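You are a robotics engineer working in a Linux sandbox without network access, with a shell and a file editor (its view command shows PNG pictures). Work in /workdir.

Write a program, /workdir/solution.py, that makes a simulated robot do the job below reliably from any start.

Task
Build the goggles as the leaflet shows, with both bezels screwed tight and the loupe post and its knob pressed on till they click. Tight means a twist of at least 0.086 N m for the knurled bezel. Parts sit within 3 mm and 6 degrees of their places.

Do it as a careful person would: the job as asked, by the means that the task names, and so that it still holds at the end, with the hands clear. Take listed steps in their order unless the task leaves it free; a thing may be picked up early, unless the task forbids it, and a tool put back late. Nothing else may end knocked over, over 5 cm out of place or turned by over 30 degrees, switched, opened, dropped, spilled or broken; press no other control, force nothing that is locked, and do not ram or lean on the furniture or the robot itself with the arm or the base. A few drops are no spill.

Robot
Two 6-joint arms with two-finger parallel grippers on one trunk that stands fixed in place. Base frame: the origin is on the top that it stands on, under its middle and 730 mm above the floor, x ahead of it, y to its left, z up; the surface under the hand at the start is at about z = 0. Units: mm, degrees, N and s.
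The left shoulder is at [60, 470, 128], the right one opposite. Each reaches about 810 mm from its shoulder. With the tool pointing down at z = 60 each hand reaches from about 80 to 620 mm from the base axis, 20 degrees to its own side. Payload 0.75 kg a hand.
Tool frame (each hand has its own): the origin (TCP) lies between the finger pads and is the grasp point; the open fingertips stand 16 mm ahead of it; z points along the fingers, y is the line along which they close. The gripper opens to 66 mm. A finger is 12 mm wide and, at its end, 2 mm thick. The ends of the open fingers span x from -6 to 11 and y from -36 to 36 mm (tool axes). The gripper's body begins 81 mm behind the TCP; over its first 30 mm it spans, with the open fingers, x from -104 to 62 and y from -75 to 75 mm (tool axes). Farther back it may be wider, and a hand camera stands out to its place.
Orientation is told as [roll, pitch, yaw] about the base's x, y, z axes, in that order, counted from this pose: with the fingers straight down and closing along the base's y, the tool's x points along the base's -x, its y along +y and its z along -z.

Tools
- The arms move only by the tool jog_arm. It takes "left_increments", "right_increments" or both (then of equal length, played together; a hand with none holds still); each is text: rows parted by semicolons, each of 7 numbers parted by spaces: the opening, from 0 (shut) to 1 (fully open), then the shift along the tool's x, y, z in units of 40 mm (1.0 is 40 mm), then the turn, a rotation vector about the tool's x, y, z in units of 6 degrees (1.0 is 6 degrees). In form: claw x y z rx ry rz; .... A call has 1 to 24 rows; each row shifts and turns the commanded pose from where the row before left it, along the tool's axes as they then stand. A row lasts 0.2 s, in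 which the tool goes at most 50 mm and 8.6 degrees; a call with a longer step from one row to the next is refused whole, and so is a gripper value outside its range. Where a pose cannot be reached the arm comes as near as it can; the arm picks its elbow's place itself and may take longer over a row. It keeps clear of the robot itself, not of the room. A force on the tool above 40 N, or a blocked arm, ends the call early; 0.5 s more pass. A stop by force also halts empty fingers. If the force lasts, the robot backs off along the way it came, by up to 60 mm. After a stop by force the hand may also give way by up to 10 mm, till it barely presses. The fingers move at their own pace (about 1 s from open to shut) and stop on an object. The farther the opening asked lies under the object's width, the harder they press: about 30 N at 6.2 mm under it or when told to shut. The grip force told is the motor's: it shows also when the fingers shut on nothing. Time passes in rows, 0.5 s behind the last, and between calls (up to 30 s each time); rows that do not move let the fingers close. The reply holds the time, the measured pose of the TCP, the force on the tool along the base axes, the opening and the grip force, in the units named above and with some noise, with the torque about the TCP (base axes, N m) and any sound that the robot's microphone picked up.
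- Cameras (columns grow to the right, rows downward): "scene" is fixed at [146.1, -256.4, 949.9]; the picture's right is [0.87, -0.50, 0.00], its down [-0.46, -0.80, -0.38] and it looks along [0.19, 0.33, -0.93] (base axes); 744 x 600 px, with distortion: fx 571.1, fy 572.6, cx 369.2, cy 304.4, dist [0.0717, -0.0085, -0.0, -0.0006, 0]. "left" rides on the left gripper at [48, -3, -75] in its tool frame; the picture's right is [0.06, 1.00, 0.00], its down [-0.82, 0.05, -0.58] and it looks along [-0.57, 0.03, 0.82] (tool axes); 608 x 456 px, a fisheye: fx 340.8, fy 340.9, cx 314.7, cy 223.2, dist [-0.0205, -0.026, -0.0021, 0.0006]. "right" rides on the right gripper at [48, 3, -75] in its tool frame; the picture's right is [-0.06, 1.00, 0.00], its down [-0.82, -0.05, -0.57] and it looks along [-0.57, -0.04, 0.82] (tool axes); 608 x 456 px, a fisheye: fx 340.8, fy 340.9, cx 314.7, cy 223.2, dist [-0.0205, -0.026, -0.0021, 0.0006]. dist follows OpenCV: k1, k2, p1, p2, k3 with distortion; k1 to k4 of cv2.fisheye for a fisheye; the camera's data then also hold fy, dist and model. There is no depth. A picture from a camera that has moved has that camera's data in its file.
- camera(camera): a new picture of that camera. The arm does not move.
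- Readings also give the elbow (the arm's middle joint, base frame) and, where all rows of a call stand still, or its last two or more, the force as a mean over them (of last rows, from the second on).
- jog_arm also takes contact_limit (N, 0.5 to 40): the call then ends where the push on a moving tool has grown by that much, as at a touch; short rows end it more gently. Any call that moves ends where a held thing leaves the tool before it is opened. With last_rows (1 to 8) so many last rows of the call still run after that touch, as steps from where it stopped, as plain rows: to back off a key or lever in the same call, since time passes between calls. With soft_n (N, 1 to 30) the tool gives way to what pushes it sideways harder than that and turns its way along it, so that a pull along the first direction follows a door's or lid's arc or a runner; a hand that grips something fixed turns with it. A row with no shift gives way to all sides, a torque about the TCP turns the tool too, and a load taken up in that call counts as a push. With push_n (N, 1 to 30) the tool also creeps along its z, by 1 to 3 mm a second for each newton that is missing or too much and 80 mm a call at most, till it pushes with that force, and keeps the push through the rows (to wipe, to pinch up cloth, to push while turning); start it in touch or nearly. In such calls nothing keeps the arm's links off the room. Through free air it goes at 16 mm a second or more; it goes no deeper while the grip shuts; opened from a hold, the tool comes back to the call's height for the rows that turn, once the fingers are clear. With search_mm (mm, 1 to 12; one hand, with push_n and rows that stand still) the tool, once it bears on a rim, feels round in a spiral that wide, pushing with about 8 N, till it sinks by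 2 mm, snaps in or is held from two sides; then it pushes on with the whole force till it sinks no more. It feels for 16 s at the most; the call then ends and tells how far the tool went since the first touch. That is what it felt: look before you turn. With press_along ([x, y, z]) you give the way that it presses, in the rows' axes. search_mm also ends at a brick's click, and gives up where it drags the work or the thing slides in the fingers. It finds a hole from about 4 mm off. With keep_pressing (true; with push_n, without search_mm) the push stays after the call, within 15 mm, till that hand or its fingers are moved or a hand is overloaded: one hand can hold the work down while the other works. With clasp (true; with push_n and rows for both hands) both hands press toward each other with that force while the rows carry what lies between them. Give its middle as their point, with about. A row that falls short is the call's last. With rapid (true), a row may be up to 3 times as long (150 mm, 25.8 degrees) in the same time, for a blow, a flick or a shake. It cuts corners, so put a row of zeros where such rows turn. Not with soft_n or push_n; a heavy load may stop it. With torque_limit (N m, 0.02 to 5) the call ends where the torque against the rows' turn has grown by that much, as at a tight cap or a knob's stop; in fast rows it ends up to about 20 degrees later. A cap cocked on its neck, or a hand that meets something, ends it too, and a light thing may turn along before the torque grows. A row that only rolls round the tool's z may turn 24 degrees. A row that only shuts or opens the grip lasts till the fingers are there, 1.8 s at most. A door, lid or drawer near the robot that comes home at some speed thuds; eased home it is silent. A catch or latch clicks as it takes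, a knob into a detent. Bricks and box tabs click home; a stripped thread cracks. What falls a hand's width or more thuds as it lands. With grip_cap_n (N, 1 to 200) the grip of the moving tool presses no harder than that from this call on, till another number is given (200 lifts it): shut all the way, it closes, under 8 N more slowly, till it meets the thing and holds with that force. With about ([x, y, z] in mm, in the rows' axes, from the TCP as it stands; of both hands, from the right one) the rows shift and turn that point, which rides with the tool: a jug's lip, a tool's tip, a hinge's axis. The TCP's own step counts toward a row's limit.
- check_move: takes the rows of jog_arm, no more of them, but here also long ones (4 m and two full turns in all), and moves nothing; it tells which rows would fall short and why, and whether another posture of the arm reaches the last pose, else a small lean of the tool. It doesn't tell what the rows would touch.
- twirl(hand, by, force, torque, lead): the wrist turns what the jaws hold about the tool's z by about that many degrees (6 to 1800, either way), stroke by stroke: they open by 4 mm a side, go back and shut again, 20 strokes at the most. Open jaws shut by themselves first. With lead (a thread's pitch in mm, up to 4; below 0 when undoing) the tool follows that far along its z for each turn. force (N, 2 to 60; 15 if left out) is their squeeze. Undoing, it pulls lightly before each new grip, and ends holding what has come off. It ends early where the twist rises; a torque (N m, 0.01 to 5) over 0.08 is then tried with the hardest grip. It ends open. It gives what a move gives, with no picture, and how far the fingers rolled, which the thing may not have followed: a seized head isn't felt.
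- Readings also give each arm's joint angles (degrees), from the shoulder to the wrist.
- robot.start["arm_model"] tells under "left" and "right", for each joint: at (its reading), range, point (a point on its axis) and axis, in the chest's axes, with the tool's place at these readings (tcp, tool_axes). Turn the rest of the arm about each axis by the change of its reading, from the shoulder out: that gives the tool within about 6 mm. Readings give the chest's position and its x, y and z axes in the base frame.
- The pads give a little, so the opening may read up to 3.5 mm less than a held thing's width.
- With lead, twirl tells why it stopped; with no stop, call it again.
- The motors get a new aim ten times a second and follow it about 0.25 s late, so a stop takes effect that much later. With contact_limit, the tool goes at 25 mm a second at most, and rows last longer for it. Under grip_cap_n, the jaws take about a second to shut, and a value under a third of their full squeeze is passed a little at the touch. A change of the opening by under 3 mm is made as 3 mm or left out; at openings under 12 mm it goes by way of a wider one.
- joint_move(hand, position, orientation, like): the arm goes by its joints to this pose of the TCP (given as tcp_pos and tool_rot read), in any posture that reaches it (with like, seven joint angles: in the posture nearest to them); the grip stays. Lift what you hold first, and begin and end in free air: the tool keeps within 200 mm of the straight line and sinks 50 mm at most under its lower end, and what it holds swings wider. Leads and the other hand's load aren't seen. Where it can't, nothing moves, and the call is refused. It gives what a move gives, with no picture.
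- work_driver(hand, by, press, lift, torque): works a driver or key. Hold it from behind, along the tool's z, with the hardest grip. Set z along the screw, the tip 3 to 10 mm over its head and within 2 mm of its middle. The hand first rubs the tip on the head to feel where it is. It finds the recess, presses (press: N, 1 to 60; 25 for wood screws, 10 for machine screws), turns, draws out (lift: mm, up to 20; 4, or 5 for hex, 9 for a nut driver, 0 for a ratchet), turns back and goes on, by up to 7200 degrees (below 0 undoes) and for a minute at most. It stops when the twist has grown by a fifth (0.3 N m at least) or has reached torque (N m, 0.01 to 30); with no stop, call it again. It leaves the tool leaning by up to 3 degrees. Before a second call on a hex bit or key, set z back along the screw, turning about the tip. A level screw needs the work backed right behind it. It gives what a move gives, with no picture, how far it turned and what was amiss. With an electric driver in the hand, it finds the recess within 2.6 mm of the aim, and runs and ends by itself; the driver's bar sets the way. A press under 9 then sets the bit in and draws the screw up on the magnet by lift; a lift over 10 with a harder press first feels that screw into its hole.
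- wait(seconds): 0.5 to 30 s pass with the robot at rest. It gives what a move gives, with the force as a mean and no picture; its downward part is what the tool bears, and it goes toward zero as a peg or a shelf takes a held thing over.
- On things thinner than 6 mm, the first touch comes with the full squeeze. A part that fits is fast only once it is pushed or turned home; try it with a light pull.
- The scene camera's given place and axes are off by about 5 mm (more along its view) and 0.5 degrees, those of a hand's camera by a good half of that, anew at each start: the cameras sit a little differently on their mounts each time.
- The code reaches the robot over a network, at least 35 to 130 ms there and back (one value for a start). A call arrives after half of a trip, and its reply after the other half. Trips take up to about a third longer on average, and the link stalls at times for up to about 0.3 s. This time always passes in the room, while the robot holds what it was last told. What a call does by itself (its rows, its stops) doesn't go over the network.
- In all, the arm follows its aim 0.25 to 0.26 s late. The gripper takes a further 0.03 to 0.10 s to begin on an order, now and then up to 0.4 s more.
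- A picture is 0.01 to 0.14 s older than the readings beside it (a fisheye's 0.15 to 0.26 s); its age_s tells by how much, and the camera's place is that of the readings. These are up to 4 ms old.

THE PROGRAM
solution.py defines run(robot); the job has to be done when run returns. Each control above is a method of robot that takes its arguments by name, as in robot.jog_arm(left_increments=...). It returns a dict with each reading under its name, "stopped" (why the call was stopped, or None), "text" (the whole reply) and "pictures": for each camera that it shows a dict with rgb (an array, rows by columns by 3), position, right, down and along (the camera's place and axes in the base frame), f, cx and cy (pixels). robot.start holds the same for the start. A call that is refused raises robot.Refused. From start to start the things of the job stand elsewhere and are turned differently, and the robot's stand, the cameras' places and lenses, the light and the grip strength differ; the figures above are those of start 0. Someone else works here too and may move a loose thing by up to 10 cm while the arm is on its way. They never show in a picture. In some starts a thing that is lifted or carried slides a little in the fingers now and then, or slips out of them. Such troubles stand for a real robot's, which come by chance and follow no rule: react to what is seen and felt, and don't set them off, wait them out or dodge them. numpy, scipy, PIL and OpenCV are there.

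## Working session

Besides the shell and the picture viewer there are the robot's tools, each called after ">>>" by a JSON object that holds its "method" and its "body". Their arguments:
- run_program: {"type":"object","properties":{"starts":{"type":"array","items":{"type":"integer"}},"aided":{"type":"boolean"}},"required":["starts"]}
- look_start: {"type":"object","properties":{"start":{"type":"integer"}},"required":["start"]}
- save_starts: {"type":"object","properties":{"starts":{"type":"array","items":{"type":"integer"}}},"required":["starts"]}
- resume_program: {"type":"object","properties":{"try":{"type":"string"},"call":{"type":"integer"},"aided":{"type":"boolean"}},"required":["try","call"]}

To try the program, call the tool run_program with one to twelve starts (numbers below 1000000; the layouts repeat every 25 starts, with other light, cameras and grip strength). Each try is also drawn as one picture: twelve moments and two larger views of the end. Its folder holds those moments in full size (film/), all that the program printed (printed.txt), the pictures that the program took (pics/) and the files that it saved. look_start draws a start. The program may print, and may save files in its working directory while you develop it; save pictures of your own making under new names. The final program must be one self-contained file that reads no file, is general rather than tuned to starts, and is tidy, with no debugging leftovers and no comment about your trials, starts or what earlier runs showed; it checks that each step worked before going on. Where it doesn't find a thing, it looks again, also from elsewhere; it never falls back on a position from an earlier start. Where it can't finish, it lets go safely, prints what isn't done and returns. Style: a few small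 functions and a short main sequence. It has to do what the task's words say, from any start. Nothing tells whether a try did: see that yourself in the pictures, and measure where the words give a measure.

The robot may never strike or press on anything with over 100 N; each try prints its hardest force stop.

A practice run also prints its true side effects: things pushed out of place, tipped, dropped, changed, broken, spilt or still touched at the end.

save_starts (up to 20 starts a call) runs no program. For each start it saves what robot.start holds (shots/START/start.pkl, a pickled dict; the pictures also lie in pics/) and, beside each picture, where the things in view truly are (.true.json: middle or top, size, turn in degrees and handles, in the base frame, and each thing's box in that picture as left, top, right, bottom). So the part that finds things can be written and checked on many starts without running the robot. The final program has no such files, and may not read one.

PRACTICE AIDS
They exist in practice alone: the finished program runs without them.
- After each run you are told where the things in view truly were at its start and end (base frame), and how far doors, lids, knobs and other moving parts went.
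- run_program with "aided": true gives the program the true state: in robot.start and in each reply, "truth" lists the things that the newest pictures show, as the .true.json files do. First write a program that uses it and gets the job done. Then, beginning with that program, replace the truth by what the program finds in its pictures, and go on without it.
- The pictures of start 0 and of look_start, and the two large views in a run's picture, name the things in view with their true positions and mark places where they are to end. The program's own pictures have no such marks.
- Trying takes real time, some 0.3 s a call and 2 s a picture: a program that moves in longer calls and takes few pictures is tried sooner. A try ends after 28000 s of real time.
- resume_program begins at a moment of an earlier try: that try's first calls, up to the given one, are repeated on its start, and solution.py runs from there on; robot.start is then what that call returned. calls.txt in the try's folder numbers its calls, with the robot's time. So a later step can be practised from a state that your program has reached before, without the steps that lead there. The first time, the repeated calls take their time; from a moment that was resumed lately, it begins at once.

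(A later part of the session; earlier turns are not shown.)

```bash
cd /workdir; cat src/50_arm.py src/60_parts.py src/65_bench.py
```

```text
# ---------------------------------------------------------------- moving an arm

REACH, WIDEST, SAFE_HEIGHT = 600, 66, 140
SAG = np.array([0, 1.1, 0.45, 0, 0, 0])
FRICTION = np.array([0.15, 0.95, 0.2, 0.1, 0.1, 0.1])


def hand_pose(position, yaw=0, tilt=0):
    """The tool's pose: fingers down, then leaning away from the camera by tilt."""
    return shift(*position, rz=yaw) @ pose(rotation=DOWN) @ shift(ry=-tilt)


class Arm(Linkage):
    """Moves one arm by its true geometry, allowing for the sag and friction of its joints."""

    def __init__(self, robot, hand):
        super().__init__(robot.start, hand)
        self.robot, self.opening, self.heard = robot, WIDEST, ""
        self.held = None            # the pose, in the tool's frame, of the part last taken
        self.take(robot.start)
        self.order = self.joints - SAG

    def take(self, reply):
        self.joints, self.stopped = self.read(reply), reply.get("stopped")
        self.width, self.load = reply[self.hand + "_gripper_width"], reply[self.hand + "_contact_force"][2]
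        self.twist = reply[self.hand + "_moment"][2]
        self.heard += str(reply.get("heard") or "")
        if self.stopped:
            self.order = self.joints

    def call(self, name, **arguments):
        try:
            self.take(getattr(self.robot, name)(**arguments))
        except self.robot.Refused as refusal:
            raise Trouble(f"the {self.hand} arm refused a move: {refusal}")
        if self.stopped and "torque_limit" not in arguments:
            raise Trouble(self.stopped)

    def now(self):
        return self.tool(self.joints)

    def jog(self, steps, **options):
        rows = [" ".join(f"{value:.5f}" for value in (self.opening / WIDEST, *step / [40, 40, 40, 6, 6, 6])) for step in steps]
        self.call("jog_arm", **{self.hand + "_increments": "; ".join(rows)}, **options)

    def send(self, orders, **options):
        """Plays joint orders as rows of steps of the tool."""
        path = [self.order]
        for order in orders:
            step = gap(self.told(path[-1]), self.told(order))
            path.extend(np.linspace(path[-1], order, int(max(norm(step[:3]) / 45, norm(step[3:]) / 8)) + 2)[1:])
        while len(path) > 1:
            part, path = path[:25], path[24:]
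            self.order = part[-1]
            self.jog([gap(self.told(a), self.told(b)) for a, b in zip(part, part[1:])], **options)

    def command(self, order):
        """Sets the joints' order outright."""
        goal = self.told(order)
        angles = Rotation.from_matrix(goal[:3, :3] @ DOWN).as_euler("xyz", degrees=True)
        self.order = order
        self.call("joint_move", hand=self.hand, position=goal[:3, 3].tolist(), orientation=angles.tolist(),
                  like=np.insert(order, 2, 0).tolist())

    def unload(self):
        """Stays in place, but presses on nothing."""
        self.command(self.joints - SAG)

    def bearing(self, point):
        return np.degrees(np.arctan2(point[1] - self.points[1, 1], point[0] - self.points[1, 0]))

    def posture(self, goal):
        """The joint angles for a pose of the tool, elbow up, or None if it is out of reach."""
        wrist = place(goal, np.array([0, 0, -200]))
        if norm(wrist - self.points[1]) > REACH:
            return None
        bearing = self.bearing(wrist)
        joints = self.solve(goal, np.array([-bearing, 20, 65, 0, 90, heading(goal) + 180 - bearing]) * [self.side, 1, 1, 1, 1, self.side])
        if joints is None or (abs(wrap(joints) - self.limits.mean(1)) > np.ptp(self.limits, axis=1) / 2 - 4).any():
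            return None
        return wrap(joints)

    def near(self, goal):
        """The goal, drawn toward the shoulder till it is within reach, if that helps."""
        inward = unit((self.points[1] - goal[:3, 3]) * (1, 1, 0))
        drawn = (pose(distance * inward) @ goal for distance in range(0, 200, 10))
        return next((tool for tool in drawn if self.posture(tool) is not None), goal)

    def joints_for(self, goal):
        joints = self.posture(goal)
        return give_up(f"the {self.hand} arm cannot reach there") if joints is None else joints

    def jump(self, goal):
        """Goes by the joints, through free air, as near to goal as it gets."""
        joints = self.joints_for(self.near(goal))
        self.command(joints - SAG + FRICTION * np.sign(joints - self.joints))

    def glide(self, goal, pace=30):
        """Moves the tool along a straight line, by pace a row; going down, it waits till it has stopped."""
        start, end, origin = self.joints, self.joints_for(goal), self.now()[:3, 3]
        sliding = np.minimum(abs(end - start) / 0.4, 1)
        lead = (1 - sliding) * (self.order - start) + sliding * (FRICTION * np.sign(end - start) - SAG)
        count, orders = int(max(norm(goal[:3, 3] - origin) / pace, abs(end - start)[3:].max() / 6)) + 1, []
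        for share in np.arange(1, count + 1) / count:
            between = start + share * (end - start)
            exact = self.solve(pose(origin + share * (goal[:3, 3] - origin), self.tool(between)[:3, :3]), between)
            orders.append(lead + (between if exact is None else exact))
        self.send(orders + orders[-1:] * (3 if goal[2, 3] < origin[2] else 0))

    def rise(self, height, pace=8):
        """Goes straight up to that height of the TCP, as far as it reaches."""
        for climb in np.arange(height - self.now()[2, 3], 3, -10):
            if self.posture(up(self.now(), climb)) is not None:
                return self.glide(up(self.now(), climb), pace)

    def reach(self, goal):
        """Goes up, across and down to goal."""
        self.rise(SAFE_HEIGHT, 20)
        self.jump(up(goal, max(0, SAFE_HEIGHT - goal[2, 3])))
        self.glide(goal)

    def leverage(self, joints, point):
        """How a degree of the base, the elbow and the wrist shifts a point of the tool."""
        tool, moves = self.chain(joints, self.errors)
        return effect(moves[6:12:2], pose(place(tool, point)))[:3]

    def agility(self, joints):
        """How far a degree of these joints shifts the finger tips in the hardest direction."""
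        return norm(self.leverage(joints, (0, 0, 16)), -2)

    def nudge(self, point, step):
        """Shifts a point of the tool by base, elbow and wrist alone, as the shoulder sticks."""
        turn = np.zeros(6)
        turn[::2] = np.linalg.solve(self.leverage(self.joints, point), step)
        self.send([self.order + turn])

    def settle(self, goal, point, across, below, above):
        """Steps till a point of the tool lies where goal has it."""
        for slack in np.linspace(1, 2.5, 60):
            miss = place(goal, point) - place(self.now(), point)
            if self.load > 7 and -2 < miss[2] < 0:
                miss[2] = 0
            if norm(miss[:2]) < across * slack and -above * slack < miss[2] < below * slack:
                return
            if self.load > 14:
                raise Trouble(f"the {self.hand} hand meets something")
            self.nudge(point, np.r_[0.7 * miss[:2], np.clip(0.5 * miss[2], -2, 3)])
        raise Trouble(f"the {self.hand} arm does not come to its place")

    def lower(self, goal, point):
        """Steps straight down through goal; tells whether the point of the tool got 2 mm beyond it."""
        for _ in range(40):
            miss = place(goal, point) - place(self.now(), point)
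            if miss[2] > 2 or self.load > 6:
                break
            centred = norm(miss[:2]) < 0.5 + 0.1 * abs(miss[2])
            self.nudge(point, np.r_[0.7 * miss[:2], -2 * centred])
        return miss[2] > 2

    def grip(self, opening, force=200):
        self.opening = min(opening, WIDEST)
        self.send([self.order], grip_cap_n=force)

    def holds(self):
        return self.opening == 0 and self.width > 2

    def let_go(self):
        """Opens a little and backs off upward."""
        self.grip(self.width + 10)
        self.rise(self.now()[2, 3] + 30)

    def push(self, force, rows=8, **options):
        """Presses straight down."""
        self.send([self.order] * rows, push_n=force, press_along=(-self.now()[2, :3]).tolist(), **options)

    def roll(self, angle, pace=22, **options):
        """Sets the grip and then turns the wrist, clockwise as seen from the hand, by pace a row."""
        count = int(abs(angle) / pace) + 1
        self.order = self.order - np.eye(6)[5] * self.side * angle
        self.jog(np.outer([0] + [angle / count] * count, np.eye(6)[5]), **options)

    def look(self):
        self.send([self.order])
        picture = self.robot.camera(camera=self.hand)["pictures"][self.hand]
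        return View(picture, self, self.joints, self.width)

    def look_from(self, goals):
        """A view from near each of these poses of the tool that is within reach."""
        self.rise(SAFE_HEIGHT, 20)
        views = []
        for goal in map(self.near, goals):
            if self.posture(goal) is not None:
                self.jump(goal)
                views.append(self.look())
        return views

    def park(self):
        home = hand_pose((230, 400 * self.side, 250), -30 * self.side)
        if norm(self.now()[:3, 3] - home[:3, 3]) > 50:
            self.rise(SAFE_HEIGHT, 20)
            self.jump(home)
# ---------------------------------------------------------------- the parts and where they go

TABLE_TOP, BOARD_TOP, PEDESTAL_TOP = LEVELS = 0, 9, 19
RIM, LUG_TOP, PIN_TOP = 36, 26, 76


@dataclass(eq=False)
class Part:
    """A part, its seat on the frame, and how it is held. Heights count from the foot."""

    name: str
    shape: Shape
    tints: tuple = ()               # its colours against the board's, without and with glare
    seat: np.ndarray = None         # its pose on the frame
    entry: float = 0                # the height at which it meets the frame
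    grip: tuple = (0, 0, 0)         # the point to which the finger tips go
    width: float = 0                # its width between the fingers
    level: float = BOARD_TOP        # the height at which it is laid out
    mark: Landmark = None           # where it lies, while it is loose
    lost_at: np.ndarray = None      # where it was last known to be
    sits: np.ndarray = None         # its pose on the frame, once it is there
    checked: bool = False           # whether a picture has shown how it sits now
    fast: bool = False              # whether it has been screwed tight or has clicked

    @property
    def thin(self):
        return self.shape.top < 6

    @property
    def loupe(self):
        return self.shape.period == 360

    @property
    def depth(self):
        return self.entry - self.seat[2, 3]

    @property
    def opening(self):
        return np.clip(self.width + 12, 24, WIDEST)

    def lose(self, frame):
        self.mark, self.lost_at = None, place(frame, self.shape.middle)

    def miss(self):
        """How far the part sits beside and above its seat, how it leans, and how it is turned."""
        offset = place(self.sits, self.grip) - place(self.seat, self.grip)
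        turn = wrap(heading(self.sits) - heading(self.seat), self.shape.period) if self.shape.period else 0
        return norm(offset[:2]), offset[2], lean(self.sits), turn


def leaflet():
    """The parts in the leaflet's order."""
    def on_post(z, turn):
        return shift(*LUG, z, rz=turn) @ shift(x=-LOUPE_ARM)

    green, orange = ((-1, -0.5), (-0.6, -0.1), (-0.2, 0.2)), ((0.45, -1.15), (0.2, -0.8), (-0.05, -0.45))
    brass, copper, steel = ((0.06, -0.35),), ((0.28, -0.25),), ((-0.04, 0.1),)
    return [
        Part("green lens", LENS, green, shift(0, CUP_SPAN, 30.3), RIM, (0, 0, 0.7), 47.6, PEDESTAL_TOP),
        Part("orange lens", LENS, orange, shift(0, 0, 30.3), RIM, (0, 0, 0.7), 47.6, PEDESTAL_TOP),
        Part("cog fret", COG_FRET, copper, shift(0, CUP_SPAN, 34.3), RIM, (0, 0, 0.2), 47.4, PEDESTAL_TOP),
        Part("cross fret", CROSS_FRET, steel, shift(0, 0, 34.3), RIM, (0, 0, 0.2), 47.4, PEDESTAL_TOP),
        Part("left bezel", BEZEL, brass, shift(0, CUP_SPAN, 27.7), RIM + 1.3, (0, 0, 3), 59.2),
        Part("right bezel", BEZEL, brass, shift(0, 0, 27.7), RIM + 1.3, (0, 0, 3), 59.2),
        Part("loupe post", POST, steel, shift(*LUG, 14), LUG_TOP, (0, 0, 34), 5.8),
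        Part("large loupe", LARGE_LOUPE, brass, on_post(41, -60), PIN_TOP, (LOUPE_ARM, 0, 4.5), 13.7),
        Part("small loupe", SMALL_LOUPE, brass, on_post(53, -135), PIN_TOP, (LOUPE_ARM, 0, 4.5), 13.7),
        Part("knob", KNOB, copper, shift(*LUG, 66), PIN_TOP, (0, 0, 2.5), 16)]
# ---------------------------------------------------------------- finding things

STATIONS = [(290, 60, 190, 10, 0), (330, 100, 170, 85, 0), (390, 115, 200, 45, 5), (350, 110, 230, -55, -5),
            (350, 240, 230, 0, -5), (260, 90, 230, -90, -10), (150, 200, 240, 0, -15), (240, 110, 220, 140, 0)]
MIDDLE, EXTENT = (310, 50), (250, 370)
BOARD_FRONT, BOARD_BACK = -123, 208
LOOSE, UPRIGHT = [50, 50, 8, 10, 10, 50], [50, 50, 0.2, 0.1, 0.1, 50]
LIKELY, CLOSE_BY = 0.45, 0.3


def sights(views):
    return [(view, view.camera()) for view in views]


def facing(views, shape, found):
    """The views that show a good share of the shape at that pose."""
    points = [place(inv(view.camera()) @ found, shape.points) for view in views]
    return [view for view, spots in zip(views, points) if norm(spots.mean(0)) < SIGHT and view.shows(spots).mean() > 0.5]


def follow(views, shape, guess, doubt):
    """Each view that shows the shape, with its pose in the camera's frame and its score."""
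    guesses = [guess @ shift(rz=angle) for angle in grid((doubt / 3 * bool(shape.period), 0, 0), 3)[:, 0]]
    spread = [5, 5, 0.5 + doubt / 4, *[3 if shape.width > 25 else 1] * 2, 4]
    tracks = [(view, *track(sights([view]), shape, guesses, (doubt, doubt, 0), spread)) for view in facing(views, shape, guess)]
    return sorted(((view, inv(view.camera()) @ found, score) for view, found, score in tracks), key=lambda item: -item[2])


def tint(view, shape, seen):
    """The colour of the shape's upper faces against that of its surroundings."""
    turn = np.exp(1j * np.linspace(0, 2 * np.pi, 24, endpoint=False))
    faces = np.vstack([np.c_[x + (r0 + r1) / 2 * turn.real, y + (r0 + r1) / 2 * turn.imag, [(z0 + z1) / 2] * 24]
                       for x, y, r0, z0, r1, z1 in shape.cones if r0 > r1 + 0.3])
    around = np.vstack([np.c_[radius * turn.real, radius * turn.imag, [0] * 24] for radius in (45, 60, 75)])
    own, rest = (view.colours(place(seen, points)) for points in (faces, around))
    return np.median(own, 0) - np.median(rest, 0) if len(own) and len(rest) else np.zeros(2)


def merit(part, view, seen, score):
    """The score of a match, less what its colour speaks against it."""
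    stain = norm(tint(view, part.shape, seen) - part.tints, axis=1).min() if part.tints else 0
    return score - 0.25 * max(0, stain - 0.2)


def examine(part, views, spot, doubt):
    """How well the part matches the thing at spot, and its track in each view."""
    cores = follow(views, part.shape.core(), pose(spot), doubt)[:4]
    if len(cores) < 2:
        return 0, []
    poses = [view.camera() @ seen for view, seen, _ in cores]
    aligned = [(view, pose(spot - found[:3, 3]) @ view.camera()) for (view, *_), found in zip(cores, poses)]
    guesses = turns(part.shape, pose(spot, poses[0][:3, :3]))
    found, _ = track(aligned[:1 if doubt > 10 else 4], part.shape, guesses, (1.5, 1.5, 0), [2, 2, 1, 3, 3, 4], starts=3)
    tracks = follow(views, part.shape, found, doubt)
    merits = sorted((merit(part, *item) for item in tracks), reverse=True)
    return np.mean(merits[:max(4, len(merits) * 2 // 3)]) if len(merits) > 1 else 0, tracks


def columns(shape, frame):
    """Upright cylinders (x, y, radius, top) that hold the shape at that pose."""
    rings = np.array([(*place(frame, (x, y, z)), radius) for x, y, profile in shape.bodies for radius, z in profile])
    return list(np.c_[rings[:, :2], rings[:, 3], rings[:, 2] + rings[:, 3] * norm(frame[:2, 2])])


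class Bench:
    """The arms, the frame and the parts, with all that the cameras have told of them."""

    def __init__(self, robot):
        self.arms = [Arm(robot, hand) for hand in ("left", "right")]
        self.frame, self.parts = Part("frame", FRAME), leaflet()
        self.marks, self.stands, self.board = [], [], pose((*MIDDLE, BOARD_TOP))

    def make_way(self, arm):
        for other in self.arms:
            if other is not arm:
                other.park()

    def approach(self, arm, goal):
        self.make_way(arm)
        arm.reach(goal)

    def tour(self, number=0):
        """Takes pictures all over the table; each number does so from other places."""
        views, stations = [], STATIONS + number * np.array([-30, 25, 0, -25, 0])
        for arm in self.arms[::-1]:
            self.make_way(arm)
            views += arm.look_from(hand_pose((x, MIDDLE[1] + arm.side * y, z), -arm.side * yaw, tilt)
                                   for x, y, z, yaw, tilt in stations)
        return views

    def survey(self):
        """Finds the frame and the parts, and with them the errors of the arms."""
        views = self.tour()
        for arm in self.arms:
            if arm.find_mount([view for view in views if view.arm is arm][::2]) < 0.6:
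                raise Trouble(f"the {arm.hand} camera does not show the fingers")
        if not self.search(self.frame, views, MIDDLE, EXTENT, 40):
            views += self.tour(1)
        self.review(views, 20)
        if not self.search(self.frame, views, MIDDLE, EXTENT, 8):
            raise Trouble("the frame is not to be seen")
        self.board = self.frame.mark.pose
        for doubt in (8, 5):
            for part in sorted(self.parts, key=lambda part: -len(part.shape.points)):
                if not part.mark:
                    self.search(part, views, MIDDLE, EXTENT, doubt)
            self.review(views, doubt / 2)
        self.stands += [(*part.mark.pose[:2, 3], 13 if part.thin else 9, PEDESTAL_TOP + 1)
                        for part in self.parts if part.mark and (part.thin or part.shape is POST)]
        bezels = [part for part in self.parts if part.shape is BEZEL and part.mark]
        for part, mark in zip(bezels, sorted((part.mark for part in bezels), key=lambda mark: -mark.pose[1, 3])):
            part.mark = mark

    def review(self, views, doubt):
        """Matches all things anew in all views, and fits the arms to them."""
        self.marks = []
        for part in (self.frame, *self.parts):
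            if part.mark:
                self.note(part, part.mark.pose, follow(views, part.shape, part.mark.pose, doubt))
                if len(part.mark.sightings) < 2:
                    part.mark = None
        calibrate(self.arms, self.marks, 5)

    def note(self, part, found, tracks=()):
        """Gives the part a new landmark, upright on a known level if it seems to be so."""
        level = BOARD_TOP if part is self.frame else min(LEVELS, key=lambda z: abs(z - found[2, 3]))
        if part is self.frame or abs(level - found[2, 3]) < 3 and lean(found) < (6 if part.shape.width > 25 else 25):
            part.mark = Landmark(shift(*found[:2, 3], level, rz=heading(found)), UPRIGHT)
        else:
            part.mark = Landmark(found, LOOSE)
        self.marks.append(part.mark)
        for view, seen, score in tracks:
            if score > LIKELY:
                part.mark.add(view, part.shape, seen)

    def search(self, part, views, centre, half, doubt, levels=None):
        """Looks for the part all over these views, which may be off by doubt."""
        core, rated = Part("", part.shape.core(), part.tints), []
        taken = np.array(self.obstacles(part, stands=False) or [(0, 0, 0, 0)])
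        for view, level in product(views, levels or [part.level]):
            for guess in scan(view, core.shape, np.r_[centre, level], half, 6):
                found, score = fit(sights([view]), core.shape, guess, [5, 5, doubt / 4, 4, 4, 1], reaches=(4, 3, 2, 1, 1))
                free = (norm(taken[:, :2] - found[:2, 3], axis=1) > taken[:, 2] + 3).all()
                if score > LIKELY and free and (inv(self.board) @ found)[0, 3] < BOARD_BACK:
                    rated.append((merit(core, view, inv(view.camera()) @ found, score), found[:3, 3]))
        best, tracks = max((examine(part, views, spot, doubt) for spot in distinct(rated, 5)),
                           key=lambda result: result[0], default=(0, []))
        if best > LIKELY:
            mark = Landmark(tracks[0][0].camera() @ tracks[0][1], LOOSE)
            for view, seen, score in tracks:
                if score > LIKELY:
                    mark.add(view, part.shape, seen)
            calibrate(self.arms, self.marks + [mark], 5)
            self.note(part, mark.pose, tracks)
            calibrate(self.arms, self.marks)
        return best > LIKELY

    def locate(self, part):
        """Looks for a part whose place is not known."""
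        for number in range(3):
            views = self.tour(number)
            if part is not self.frame and self.frame.mark:
                self.note(self.frame, self.frame.mark.pose, follow(views, self.frame.shape, self.frame.mark.pose, 3))
            if self.search(part, views, MIDDLE, EXTENT, 4, [BOARD_TOP] if part is self.frame else LEVELS):
                return
        raise Trouble(f"the {part.name} is not to be seen")

    def see(self, view, part, cover=None, afresh=True, shape=None):
        """The part's pose from close by; afresh forgets what earlier views have shown."""
        old, shape = part.mark, shape or part.shape
        guesses = [old.pose @ shift(rz=angle) for angle in ((0, -3, 3, -6, 6) if shape.period else [0])]
        found, score = track(sights([view]), shape, guesses, (7, 7, 0), np.minimum(old.spread * 5, 3), cover, starts=4)
        if score < CLOSE_BY:
            part.lose(old.pose)
            raise Trouble(f"the {part.name} is not where it was")
        if afresh or norm(gap(old.pose, found)[:2]) > 1.5:
            self.note(part, found if old.spread[3] > 1 else shift(*found[:2, 3], old.pose[2, 3], rz=heading(found)))
        part.mark.add(view, shape, inv(view.camera()) @ found, cover)
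        calibrate(self.arms, self.marks, 2)
        return part.mark.pose

    def seat(self, part, sits, checked=False):
        """Notes where the part sits on the frame; None takes it off."""
        part.sits, part.mark, part.checked = sits, None, checked
        self.frame.shape = self.built()

    def disturb_loupes(self):
        for part in self.parts:
            part.checked = part.checked and not part.loupe

    def floor(self, points):
        """The height of the board, or else of the table, under each point."""
        return np.where(place(inv(self.board), points)[..., 0] > BOARD_FRONT, BOARD_TOP, TABLE_TOP)

    def built(self, but=None):
        """The shape of the frame with the parts that sit on it."""
        return sum((part.shape.at(part.sits) for part in self.parts if part.sits is not None and part is not but), FRAME)

    def obstacles(self, but=None, stands=True):
        """Upright cylinders (x, y, radius, top) round all known things."""
        things = [part for part in (self.frame, *self.parts) if part.mark and part is not but]
        return (self.stands if stands else []) + [c for part in things for c in columns(part.shape, part.mark.pose)]
```

```bash
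cd /workdir; cat src/70_plan.py src/75_handle.py src/80_finish.py src/90_main.py
```

```text
# ---------------------------------------------------------------- choosing a grasp

LEAFLET_FOOT, LEAFLET_SLANT = 208, 0.7
EASY_TILTS, POST_TILTS, ALL_TILTS = (0, 7, 14, 20, 26), (-40, -45, -50), range(-180, 180, 10)


def room(points, obstacles):
    """The least distance from these points to upright cylinders; below 0 inside one."""
    x, y, radius, top = np.reshape(obstacles, (-1, 4)).T[:, :, None]
    beside, above = np.hypot(points[:, 0] - x, points[:, 1] - y) - radius, points[:, 2] - top
    return np.where((beside > 0) & (above > 0), np.hypot(beside, above), np.maximum(beside, above)).min(initial=np.inf)


def hand_points(opening):
    """Points on the fingers, on the camera and on the underside of the gripper's body."""
    fingers = [(x, side * (opening / 2 + y), 16 - h) for h in (0, 4, 8, 14, 22, 32, 45, 60) for side in (1, -1)
               for x in np.linspace(-1.7 - 0.35 * h, 8.9 + 0.18 * h, 4) for y in (0, 2 + 0.43 * h)]
    return np.vstack([fingers, (65, -21, -63), (65, 21, -63), grid((83, 75, 0), 16.5) * (1.08, 1.15, 1) + (-21, 0, -81)])


def tips_at(point, yaw, tilt=0, pad=None):
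    """The tool's pose that has the finger tips at point, pad along its x: near their lower corner if they lean."""
    pad = 3.3 + 0.13 * tilt if pad is None else pad
    return up(hand_pose(point, yaw, tilt) @ shift(-pad, 0, -16), 0.025 * tilt)


def grasp(part, yaw, tilt):
    """The tool's pose in the part's frame; the fingers always close across the part's axis."""
    if tilt in EASY_TILTS:
        return tips_at(part.grip, yaw, tilt, 0.5 if part.shape is BEZEL else None)
    return up(hand_pose(part.grip, yaw, tilt) @ shift(-3.6, 0, -13.5), min(2, part.shape.top / 3))


def effort(bench, arm, tool, hand, obstacles):
    """How awkward a pose of the tool is: leaning, stretched, twisted or close to other things."""
    if lean(tool) < 120 or abs(tool[2, 1]) > 0.35:
        return np.inf
    points = place(tool, hand)
    sunk = (bench.floor(points) - points[:, 2]).max()
    clear = sunk < 1.5 and (place(inv(bench.board), points) @ (1, 0, -LEAFLET_SLANT)).max() < LEAFLET_FOOT
    joints = arm.posture(up(tool, 45)) if clear and arm.posture(tool) is not None else None
    if joints is None:
        return np.inf
    excesses = [(40 - joints[2]) / 10, (1.5 - arm.agility(joints)) / 0.2, 2 * sunk, (6 - room(points, obstacles)) / 1.1]
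    return np.square([(180 - lean(tool)) / 17, tool[2, 1] / 0.12, joints[5] / 80, *np.maximum(excesses, 0)]).sum()


def plan(bench, part, tilts, goals):
    """The easiest way to take the part and set it at one of the goals: the arm, its grasp and that goal."""
    obstacles, hand, known = bench.obstacles(part), hand_points(part.opening), {}

    def cost(arm, tool):
        key = arm, np.rint(tool * (100, 100, 100, 0.3)).astype(int).tobytes()
        if key not in known:
            known[key] = effort(bench, arm, tool, hand, obstacles)
        return known[key]

    holds = [grasp(part, yaw, tilt) for yaw in range(0, 360, 12) for tilt in tilts
             if tilt in EASY_TILTS or not part.loupe or abs(wrap(yaw, 180)) < 40]
    takes = [(cost(arm, part.mark.pose @ hold), arm, hold) for arm in bench.arms for hold in holds]
    least, way = np.inf, None
    for taking, arm, hold in sorted(takes, key=lambda take: take[0]):
        for goal in goals if taking < least else ():
            total = taking + cost(arm, goal @ hold)
            if total < least:
                least, way = total, (arm, hold, goal)
    return way


def plan_to_seat(bench, part):
    tilts = (0,) if part.shape is BEZEL else POST_TILTS if part.shape is POST and lean(part.mark.pose) > 45 else EASY_TILTS
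    seat = up(bench.frame.mark.pose @ part.seat, part.depth + 2 if part.thin else 0)
    return plan(bench, part, tilts, [seat @ shift(rz=spin) for spin in range(0, 360, int(part.shape.period) or 12)])


def grounded(shape, frame, level):
    """The pose, shifted up or down till the shape rests on that level."""
    return up(frame, level - place(frame, shape.points)[:, 2].min())


def plan_to_rest(bench, part):
    """A way to lay the part on a clear place that both arms reach, as nearly upright as one grasp gets it.

    The post cannot stand, so it is laid with its top toward the right arm's shoulder.
    """
    obstacles = bench.obstacles(part, stands=False)
    spots = [place(bench.board, (x, y, 0)) for x in (-85, 90) for y in (40, 0, 80, -40, 120)]
    spot = max(spots, key=lambda spot: min(room(spot[None], obstacles), 50))
    post, upright = part.shape is POST, lean(part.mark.pose) < 35
    headings = [bench.arms[1].bearing(spot) + 180] if post else range(0, 360, 24)
    for slant in [90] if post else (0, 12, 24, 36, 50, 70, 80, 90):
        spins = [0] if slant == 0 else (0, 180) if part.loupe else range(0, 360, 12)
        goals = [grounded(part.shape, shift(*spot, rz=turn) @ shift(ry=slant) @ shift(rz=spin) @ pose(-part.shape.middle), BOARD_TOP)
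                 for turn in headings for spin in spins]
        way = plan(bench, part, EASY_TILTS if upright and not post else ALL_TILTS, goals)
        if way:
            return way
    raise Trouble("it is out of reach")
# ---------------------------------------------------------------- taking and placing a part

def pick(bench, arm, part, hold):
    """Takes the part and lifts it."""
    point = place(inv(hold), part.grip)
    over = place(part.mark.pose, part.shape.points)[:, 2].max() - place(part.mark.pose, part.grip)[2]
    arm.grip(part.opening)
    bench.approach(arm, up(part.mark.pose @ hold, over + 22))
    above = up(bench.see(arm.look(), part) @ hold, min(over, 14) + 4)
    arm.glide(up(above, 2), 12)
    arm.settle(above, point, 1, 2, 4)
    found = bench.see(arm.look(), part, afresh=False)
    if over > 6:
        arm.glide(up(found @ hold, 3), 5)
    arm.settle(found @ hold, point, 0.8, *((0.6, 0.8) if part.thin or lean(hold) < 150 else (1.5, 1.5)))
    arm.grip(0)
    if not -4 < arm.width - part.width < 1.5:
        raise Trouble("it is not well between the fingers")
    arm.held, part.mark = inv(arm.now()) @ found, None
    arm.rise(arm.now()[2, 3] + 25, 6)
    in_hand(arm.look(), part)


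def in_hand(view, part):
    """Finds how the part lies in the hand; between the pads it can only turn, slide and pivot."""
    closing = view.arm.held[1, :3]
    pivot = shift(*part.grip, rz=np.degrees(np.arctan2(-closing[0], closing[1])))
    guess = view.arm.held @ pivot
    guess[1, 3] = 0
    sight, shape = [(view, inv(guess) @ view.arm.mount)], part.shape.at(inv(pivot))
    play, spread = 2.5 if part.width > 40 else 1, [1, 0.15, 0.05, 0.1, 0.1, 2 if shape.period else 0.1]
    turned = [track(sight, shape, [shift(rz=angle)], (play, 0, 0), spread) for angle in (range(-9, 10, 3) if shape.period else [0])]
    found, score = max(turned, key=lambda result: result[1] - 0.006 * abs(heading(result[0])))
    pivoted = [shift(ry=angle) @ shift(rz=heading(found)) for angle in (0, -6, 6)]
    slid, better = track(sight, shape, pivoted, (3, 0, 3), [3, 0.15, 2, 0.5, 5, 2], starts=3)
    if better > score + 0.06:
        found, score = slid, better
    if score < CLOSE_BY:
        raise Trouble("it does not show between the fingers")
    view.arm.held = guess @ found @ inv(pivot)


def carry(bench, arm, part, goal):
    """Carries the part to goal, no higher than the things on the way make it."""
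    start, end, obstacles = arm.now(), goal @ inv(arm.held), np.array(bench.obstacles(part))
    steep = min(lean(start), lean(end)) < 145
    sweep = 170 if steep else norm((part.shape.points - part.grip)[:, :2], axis=1).max() + 30
    line = np.linspace(start[:2, 3], end[:2, 3], 40)
    near = norm(line[:, None] - obstacles[:, :2], axis=2).min(0) < obstacles[:, 2] + sweep
    hang = max(tool[2, 3] - place(tool @ arm.held, part.shape.points)[:, 2].min() for tool in (start, end))
    height = max(obstacles[near, 3].max(initial=BOARD_TOP) + 15 + max(hang, 45 * steep), start[2, 3], end[2, 3])
    arm.rise(height, 15)
    arm.glide(arm.near(up(end, height - end[2, 3])), 20)
    arm.glide(end, 12)


def put_down(bench, arm, part, goal):
    carry(bench, arm, part, up(goal, 20))
    in_hand(arm.look(), part)
    arm.glide(up(goal, 5) @ inv(arm.held), 6)
    arm.settle(up(goal, 1) @ inv(arm.held), place(arm.held, part.grip), 0.8, 1.5, 1)
    arm.let_go()
    if lean(goal) < 1:
        bench.note(part, goal)
    else:
        part.lose(goal)


def aim(bench, arm, part, entry):
    """Holds the part just over its entry; gives the tool's pose at the entry."""
    carry(bench, arm, part, up(bench.frame.mark.pose @ entry, 18))
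    view = arm.look()
    in_hand(view, part)
    cover = part.shape.at(inv(bench.frame.mark.pose) @ arm.now() @ arm.held)
    goal = bench.see(view, bench.frame, cover) @ entry @ inv(arm.held)
    arm.glide(up(goal, 8), 6)
    return goal


def sink(arm, floor):
    """Pushes the TCP down to that height, harder where it sticks."""
    force = 3
    while force < 10 and arm.now()[2, 3] > floor:
        before = arm.now()[2, 3]
        arm.push(force)
        force += 3 * (before - arm.now()[2, 3] < 2.5)


def click(arm):
    """Presses ever harder till something snaps home."""
    arm.heard = ""
    for force in range(6, 31, 3):
        arm.push(force)
        if "snap" in arm.heard or "click" in arm.heard:
            arm.push(force, 4)
            return True
    return False


def enter(arm, part, goal, foot):
    """Lowers the part through its entry and pushes it on; tells whether it went in."""
    if arm.lower(goal, foot) or part.shape is KNOB:
        sink(arm, goal[2, 3] - part.depth + (2.5 if part.loupe else 4))
    entered = arm.now()[2, 3] < goal[2, 3] - 3.5
    part.fast = entered and part.shape is POST and lean(goal) > 150 and click(arm)
    arm.unload()
    return entered


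def insert(bench, arm, part, seat):
    """Sets the part into its seat, feeling round if it misses; lenses and frets drop in from just over the rim."""
    for aside in 0.6 * np.array([(0, 0), (0, 0), (1, 0), (0, 1), (-1, 0), (0, -1), (0, 0), (0, 0)]):
        goal = aim(bench, arm, part, shift(*aside, part.depth) @ seat)
        foot = place(arm.held, np.multiply(part.grip, (1, 1, 0)))
        if part.thin:
            arm.settle(up(goal, 3), foot, 0.45, 1.2, 1.8)
        if part.thin or enter(arm, part, goal, foot):
            bench.seat(part, seat)
            return arm.let_go()
        arm.rise(arm.now()[2, 3] + 18)
    raise Trouble("it does not go in")


def bring(bench, part):
    """Takes a loose part to its seat, or else to a place from which that is easier; gives the arm."""
    direct = plan_to_seat(bench, part)
    arm, hold, goal = direct or plan_to_rest(bench, part)
    origin = part.mark.pose
    bench.disturb_loupes()
    try:
        pick(bench, arm, part, hold)
        if direct:
            insert(bench, arm, part, part.seat @ shift(rz=heading(inv(bench.frame.mark.pose @ part.seat) @ goal)))
        else:
            put_down(bench, arm, part, goal)
    except Trouble:
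        if not part.mark and arm.opening == 0:
            part.lose(arm.now() @ arm.held)
            arm.unload()
            if arm.holds():
                put_down(bench, arm, part, origin)
        raise
    return arm
# ---------------------------------------------------------------- checking and fastening a part

STROKE = 200


def easiest(bench, arms, tools, opening):
    """The arm and the one of these poses of the tool that it takes with the least effort."""
    hand, obstacles = hand_points(opening), bench.obstacles(bench.frame)
    cost, arm, tool = min(((effort(bench, arm, tool, hand, obstacles), arm, tool) for arm in arms for tool in tools),
                          key=lambda way: way[0])
    return (arm, tool) if cost < np.inf else give_up("the frame is out of reach")


def inspect(bench, part, arm=None):
    """Looks at a seated part from two sides, and notes how it sits."""
    if arm is None:
        spot = place(bench.frame.mark.pose @ part.seat, np.multiply(part.grip, (1, 1, 0)) + (0, 0, part.shape.top + 25))
        spot[2] = max(spot[2], bench.frame.mark.pose[2, 3] + bench.frame.shape.top + 12)
        arm, tool = easiest(bench, bench.arms, [tips_at(spot, yaw, tilt) for yaw in range(0, 360, 30) for tilt in (0, 15)], WIDEST)
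        bench.approach(arm, tool)
    arm.rise(bench.frame.mark.pose[2, 3] + max(bench.frame.shape.top + 28, part.entry + 45))
    arm.grip(WIDEST)
    views = [arm.look()]
    arm.roll(80 * arm.side * np.sign(arm.joints[5] + 0.01))
    views.append(arm.look())
    for view in views:
        frame = bench.see(view, bench.frame, part.shape.at(part.sits), afresh=view is views[0], shape=bench.built(part))
    found, score = seating(views, part, frame, bench.built(part))
    if score < CLOSE_BY:
        bench.seat(part, None)
        part.lose(frame @ part.seat)
        raise Trouble("it is not on its seat")
    bench.seat(part, found, checked=True)


def seating(views, part, frame, built):
    """The part's pose on the frame, and the score of that match."""
    pivot = pose(part.grip)
    shape, guess = part.shape.at(inv(pivot)), part.seat @ pivot
    play, slant = (2.5, 4) if part.width > 40 else (0.4, 1)
    spread, cover = [play, play, 3, slant, slant, 4], built.at(inv(guess))
    found, score = track(sights(views), shape, turns(shape, up(frame @ guess, 2)), (play, play, 3.5), spread, cover, starts=6)
    return inv(frame) @ found @ inv(pivot), score


def come_to(bench, tools, opening):
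    """Brings a hand to the easiest of these poses of the tool (frame's axes); gives the arm."""
    frame = bench.frame.mark.pose
    arm, tool = easiest(bench, bench.arms, [frame @ tool for tool in tools], opening)
    arm.grip(opening)
    bench.approach(arm, up(tool, 30))
    tool = bench.see(arm.look(), bench.frame) @ inv(frame) @ tool
    arm.glide(up(tool, 6), 6)
    arm.settle(tool, (3.3, 0, 16), 0.4, 0.6, 0.6)
    return arm


def pinch(bench, spot, yaw, opening, width):
    """Closes the fingers to width about a spot of the frame, which shifts what lies there to its middle."""
    arm = come_to(bench, [tips_at(spot, yaw + flip, tilt) for flip in (0, 180) for tilt in (0, 8, 16)], opening)
    arm.grip(width, 8)
    arm.grip(opening)
    return arm


def twist(bench, part, angle):
    """Turns a fret in its cup, with the finger tips resting on its rim."""
    spot = place(part.seat, (0, 0, part.shape.top + 2))
    arm = come_to(bench, [tips_at(spot, yaw, 0, 0.5) for yaw in range(0, 360, 30)], 40)
    arm.push(3)
    arm.roll(angle, 1, push_n=3)
    arm.unload()
    return arm


def straighten(bench, part):
    """Nudges a lens or a fret into its cup, and turns a fret or a loupe to its place."""
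    for _ in range(4):
        beside, height, slant, turn = part.miss()
        if part.thin and (slant > 3.5 or height > 1.8 or beside > 1.1):
            x, y = (part.sits[:2, 3] - part.seat[:2, 3]) - 10 * part.sits[:2, 2]
            arm = pinch(bench, (*part.seat[:2, 3], RIM + 1.5), np.degrees(np.arctan2(y, x)) + 90, 60, part.width - 1)
        elif abs(turn) < 2.5:
            return
        elif part.thin:
            arm = twist(bench, part, turn)
        else:
            bench.disturb_loupes()
            ring = 2 * part.shape.bodies[0][2][0][0]
            arm = pinch(bench, place(part.seat, (0, 0, 1.8)), heading(part.seat), WIDEST, ring - 1)
        inspect(bench, part, arm)


def pin_strap(bench, arm):
    """Holds the frame down by the strap's end on that arm's side, with the shut fingers leaning in."""
    tool = bench.frame.mark.pose @ tips_at((0, CUP_SPAN / 2 + 108 * arm.side, 0.5), -65 * arm.side, 40, 8.9)
    arm.grip(0)
    arm.reach(up(tool, 70) @ shift(z=-60))
    arm.glide(up(tool, 15))
    arm.settle(up(tool, 6), (8.9, 0, 16), 2, 3, 6)
    rest = arm.load
    for force in (7, 7, 9):
        arm.push(force, keep_pressing=True)
        if arm.load - rest > 4 and (inv(tool) @ arm.now())[2, 3] > -3:
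            return
    raise Trouble("the frame cannot be held down")


def brace(bench, arm, holder, hold):
    """Has the holder pin the frame while the arm waits over hold (frame's axes); gives hold as it lies then."""
    bench.approach(arm, up(bench.frame.mark.pose @ hold, 40))
    pin_strap(bench, holder)
    return bench.see(arm.look(), bench.frame) @ hold


def stroke(arm):
    """Turns the bezel on by one stroke; tells whether it then withstands a firm twist."""
    start, arm.opening, tight = arm.joints[5], 0, False
    arm.roll(STROKE, 12, torque_limit=0.15, grip_cap_n=10)
    if arm.stopped:
        arm.grip(WIDEST)
        arm.unload()
        arm.grip(0)
        twist, angle = arm.twist, arm.joints[5]
        arm.roll(3, 0.7)
        tight = abs(arm.twist - twist) > 0.15 and abs(arm.joints[5] - angle) < 1.9
    arm.opening = WIDEST
    arm.roll(0 if tight else arm.side * (arm.joints[5] - start), grip_cap_n=200)
    return tight


def tighten(bench, part):
    """Screws a bezel down while the other hand holds the frame."""
    frame, spot = bench.frame.mark.pose, place(part.seat, (0, 0, 2.5))
    arm, holder = bench.arms if spot[1] > CUP_SPAN / 2 else bench.arms[::-1]
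    arm.grip(WIDEST)
    tool = brace(bench, arm, holder, tips_at(spot, arm.bearing(place(frame, spot)) - heading(frame) + STROKE / 2, 0, 0.5))
    arm.glide(up(tool, 18))
    arm.settle(up(tool, 17), (0.5, 0, 16), 1, 2, 4)
    arm.glide(up(tool, 2), 5)
    for _ in range(7):
        arm.settle(tool, (0.5, 0, 16), 1, 2, 3)
        part.fast = stroke(arm)
        if part.fast:
            break
    arm.rise(arm.now()[2, 3] + 35)
    holder.unload()
    holder.park()
    inspect(bench, part, arm)
    part.fast = part.fast and part.miss()[1] < 2.8


def press(bench, part):
    """Presses the post or the knob home with the finger tips, while the other hand keeps the frame from tipping."""
    frame, (holder, arm) = bench.frame.mark.pose, bench.arms
    spot = (*LUG, part.sits[2, 3] + (part.grip[2] if part.shape is POST else part.shape.top + 1))
    _, tool = easiest(bench, [arm], [frame @ tips_at(spot, yaw, tilt) for yaw in range(0, 360, 30) for tilt in (0, 10)], 24)
    arm.grip(30)
    tool = brace(bench, arm, holder, inv(frame) @ tool)
    arm.glide(up(tool, 6), 8)
    arm.settle(tool, (3.3, 0, 16), 0.6, 1, 2.5)
    arm.grip(0)
    bench.disturb_loupes()
    part.fast = click(arm)
    arm.unload()
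    if part.shape is KNOB:
        arm.rise(arm.now()[2, 3] + 15)
    arm.let_go()
    holder.unload()
    holder.park()
    inspect(bench, part, arm)
# ---------------------------------------------------------------- the job

ATTEMPTS = 12


def done(part):
    if not part.checked:
        return False
    beside, height, slant, turn = part.miss()
    if part.loupe:
        return abs(turn) < 3.5
    if part.thin:
        return beside < 1.5 and height < 2.5 and slant < 4 and abs(turn) < 4
    return part.fast and beside < 2.5 and height < 2.8


def install(bench, part):
    """Takes the part on from where it stands: finds it, seats it, looks at it and fastens it."""
    if not bench.frame.mark:
        bench.locate(bench.frame)
    if part.sits is None and not part.mark:
        bench.locate(part)
    arm = bring(bench, part) if part.sits is None else None
    if part.sits is not None:
        inspect(bench, part, arm)
        if part.thin or part.loupe:
            straighten(bench, part)
        elif not part.fast:
            (tighten if part.shape is BEZEL else press)(bench, part)


def clear_hands(bench, park=False):
    for arm in bench.arms:
        try:
            arm.unload()
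            arm.let_go()
            if park:
                arm.park()
        except Trouble as trouble:
            print(f"{arm.hand} hand: {trouble}")


def build(bench):
    """Works on the first part that is not done, till all are or one has used up its attempts."""
    attempts = Counter()
    while part := next((part for part in bench.parts if not done(part)), None):
        attempts[part] += 1
        if attempts[part] > ATTEMPTS:
            raise Trouble(f"the {part.name} cannot be fitted")
        try:
            install(bench, part)
        except Trouble as trouble:
            print(f"{part.name}: {trouble}")
            clear_hands(bench)


def run(robot):
    bench = Bench(robot)
    try:
        bench.survey()
        build(bench)
    except Trouble as trouble:
        print(trouble)
    clear_hands(bench, park=True)
    missing = [part.name for part in bench.parts if not done(part)]
    print("Not done: " + ", ".join(missing) if missing else "The goggles are built.")
```

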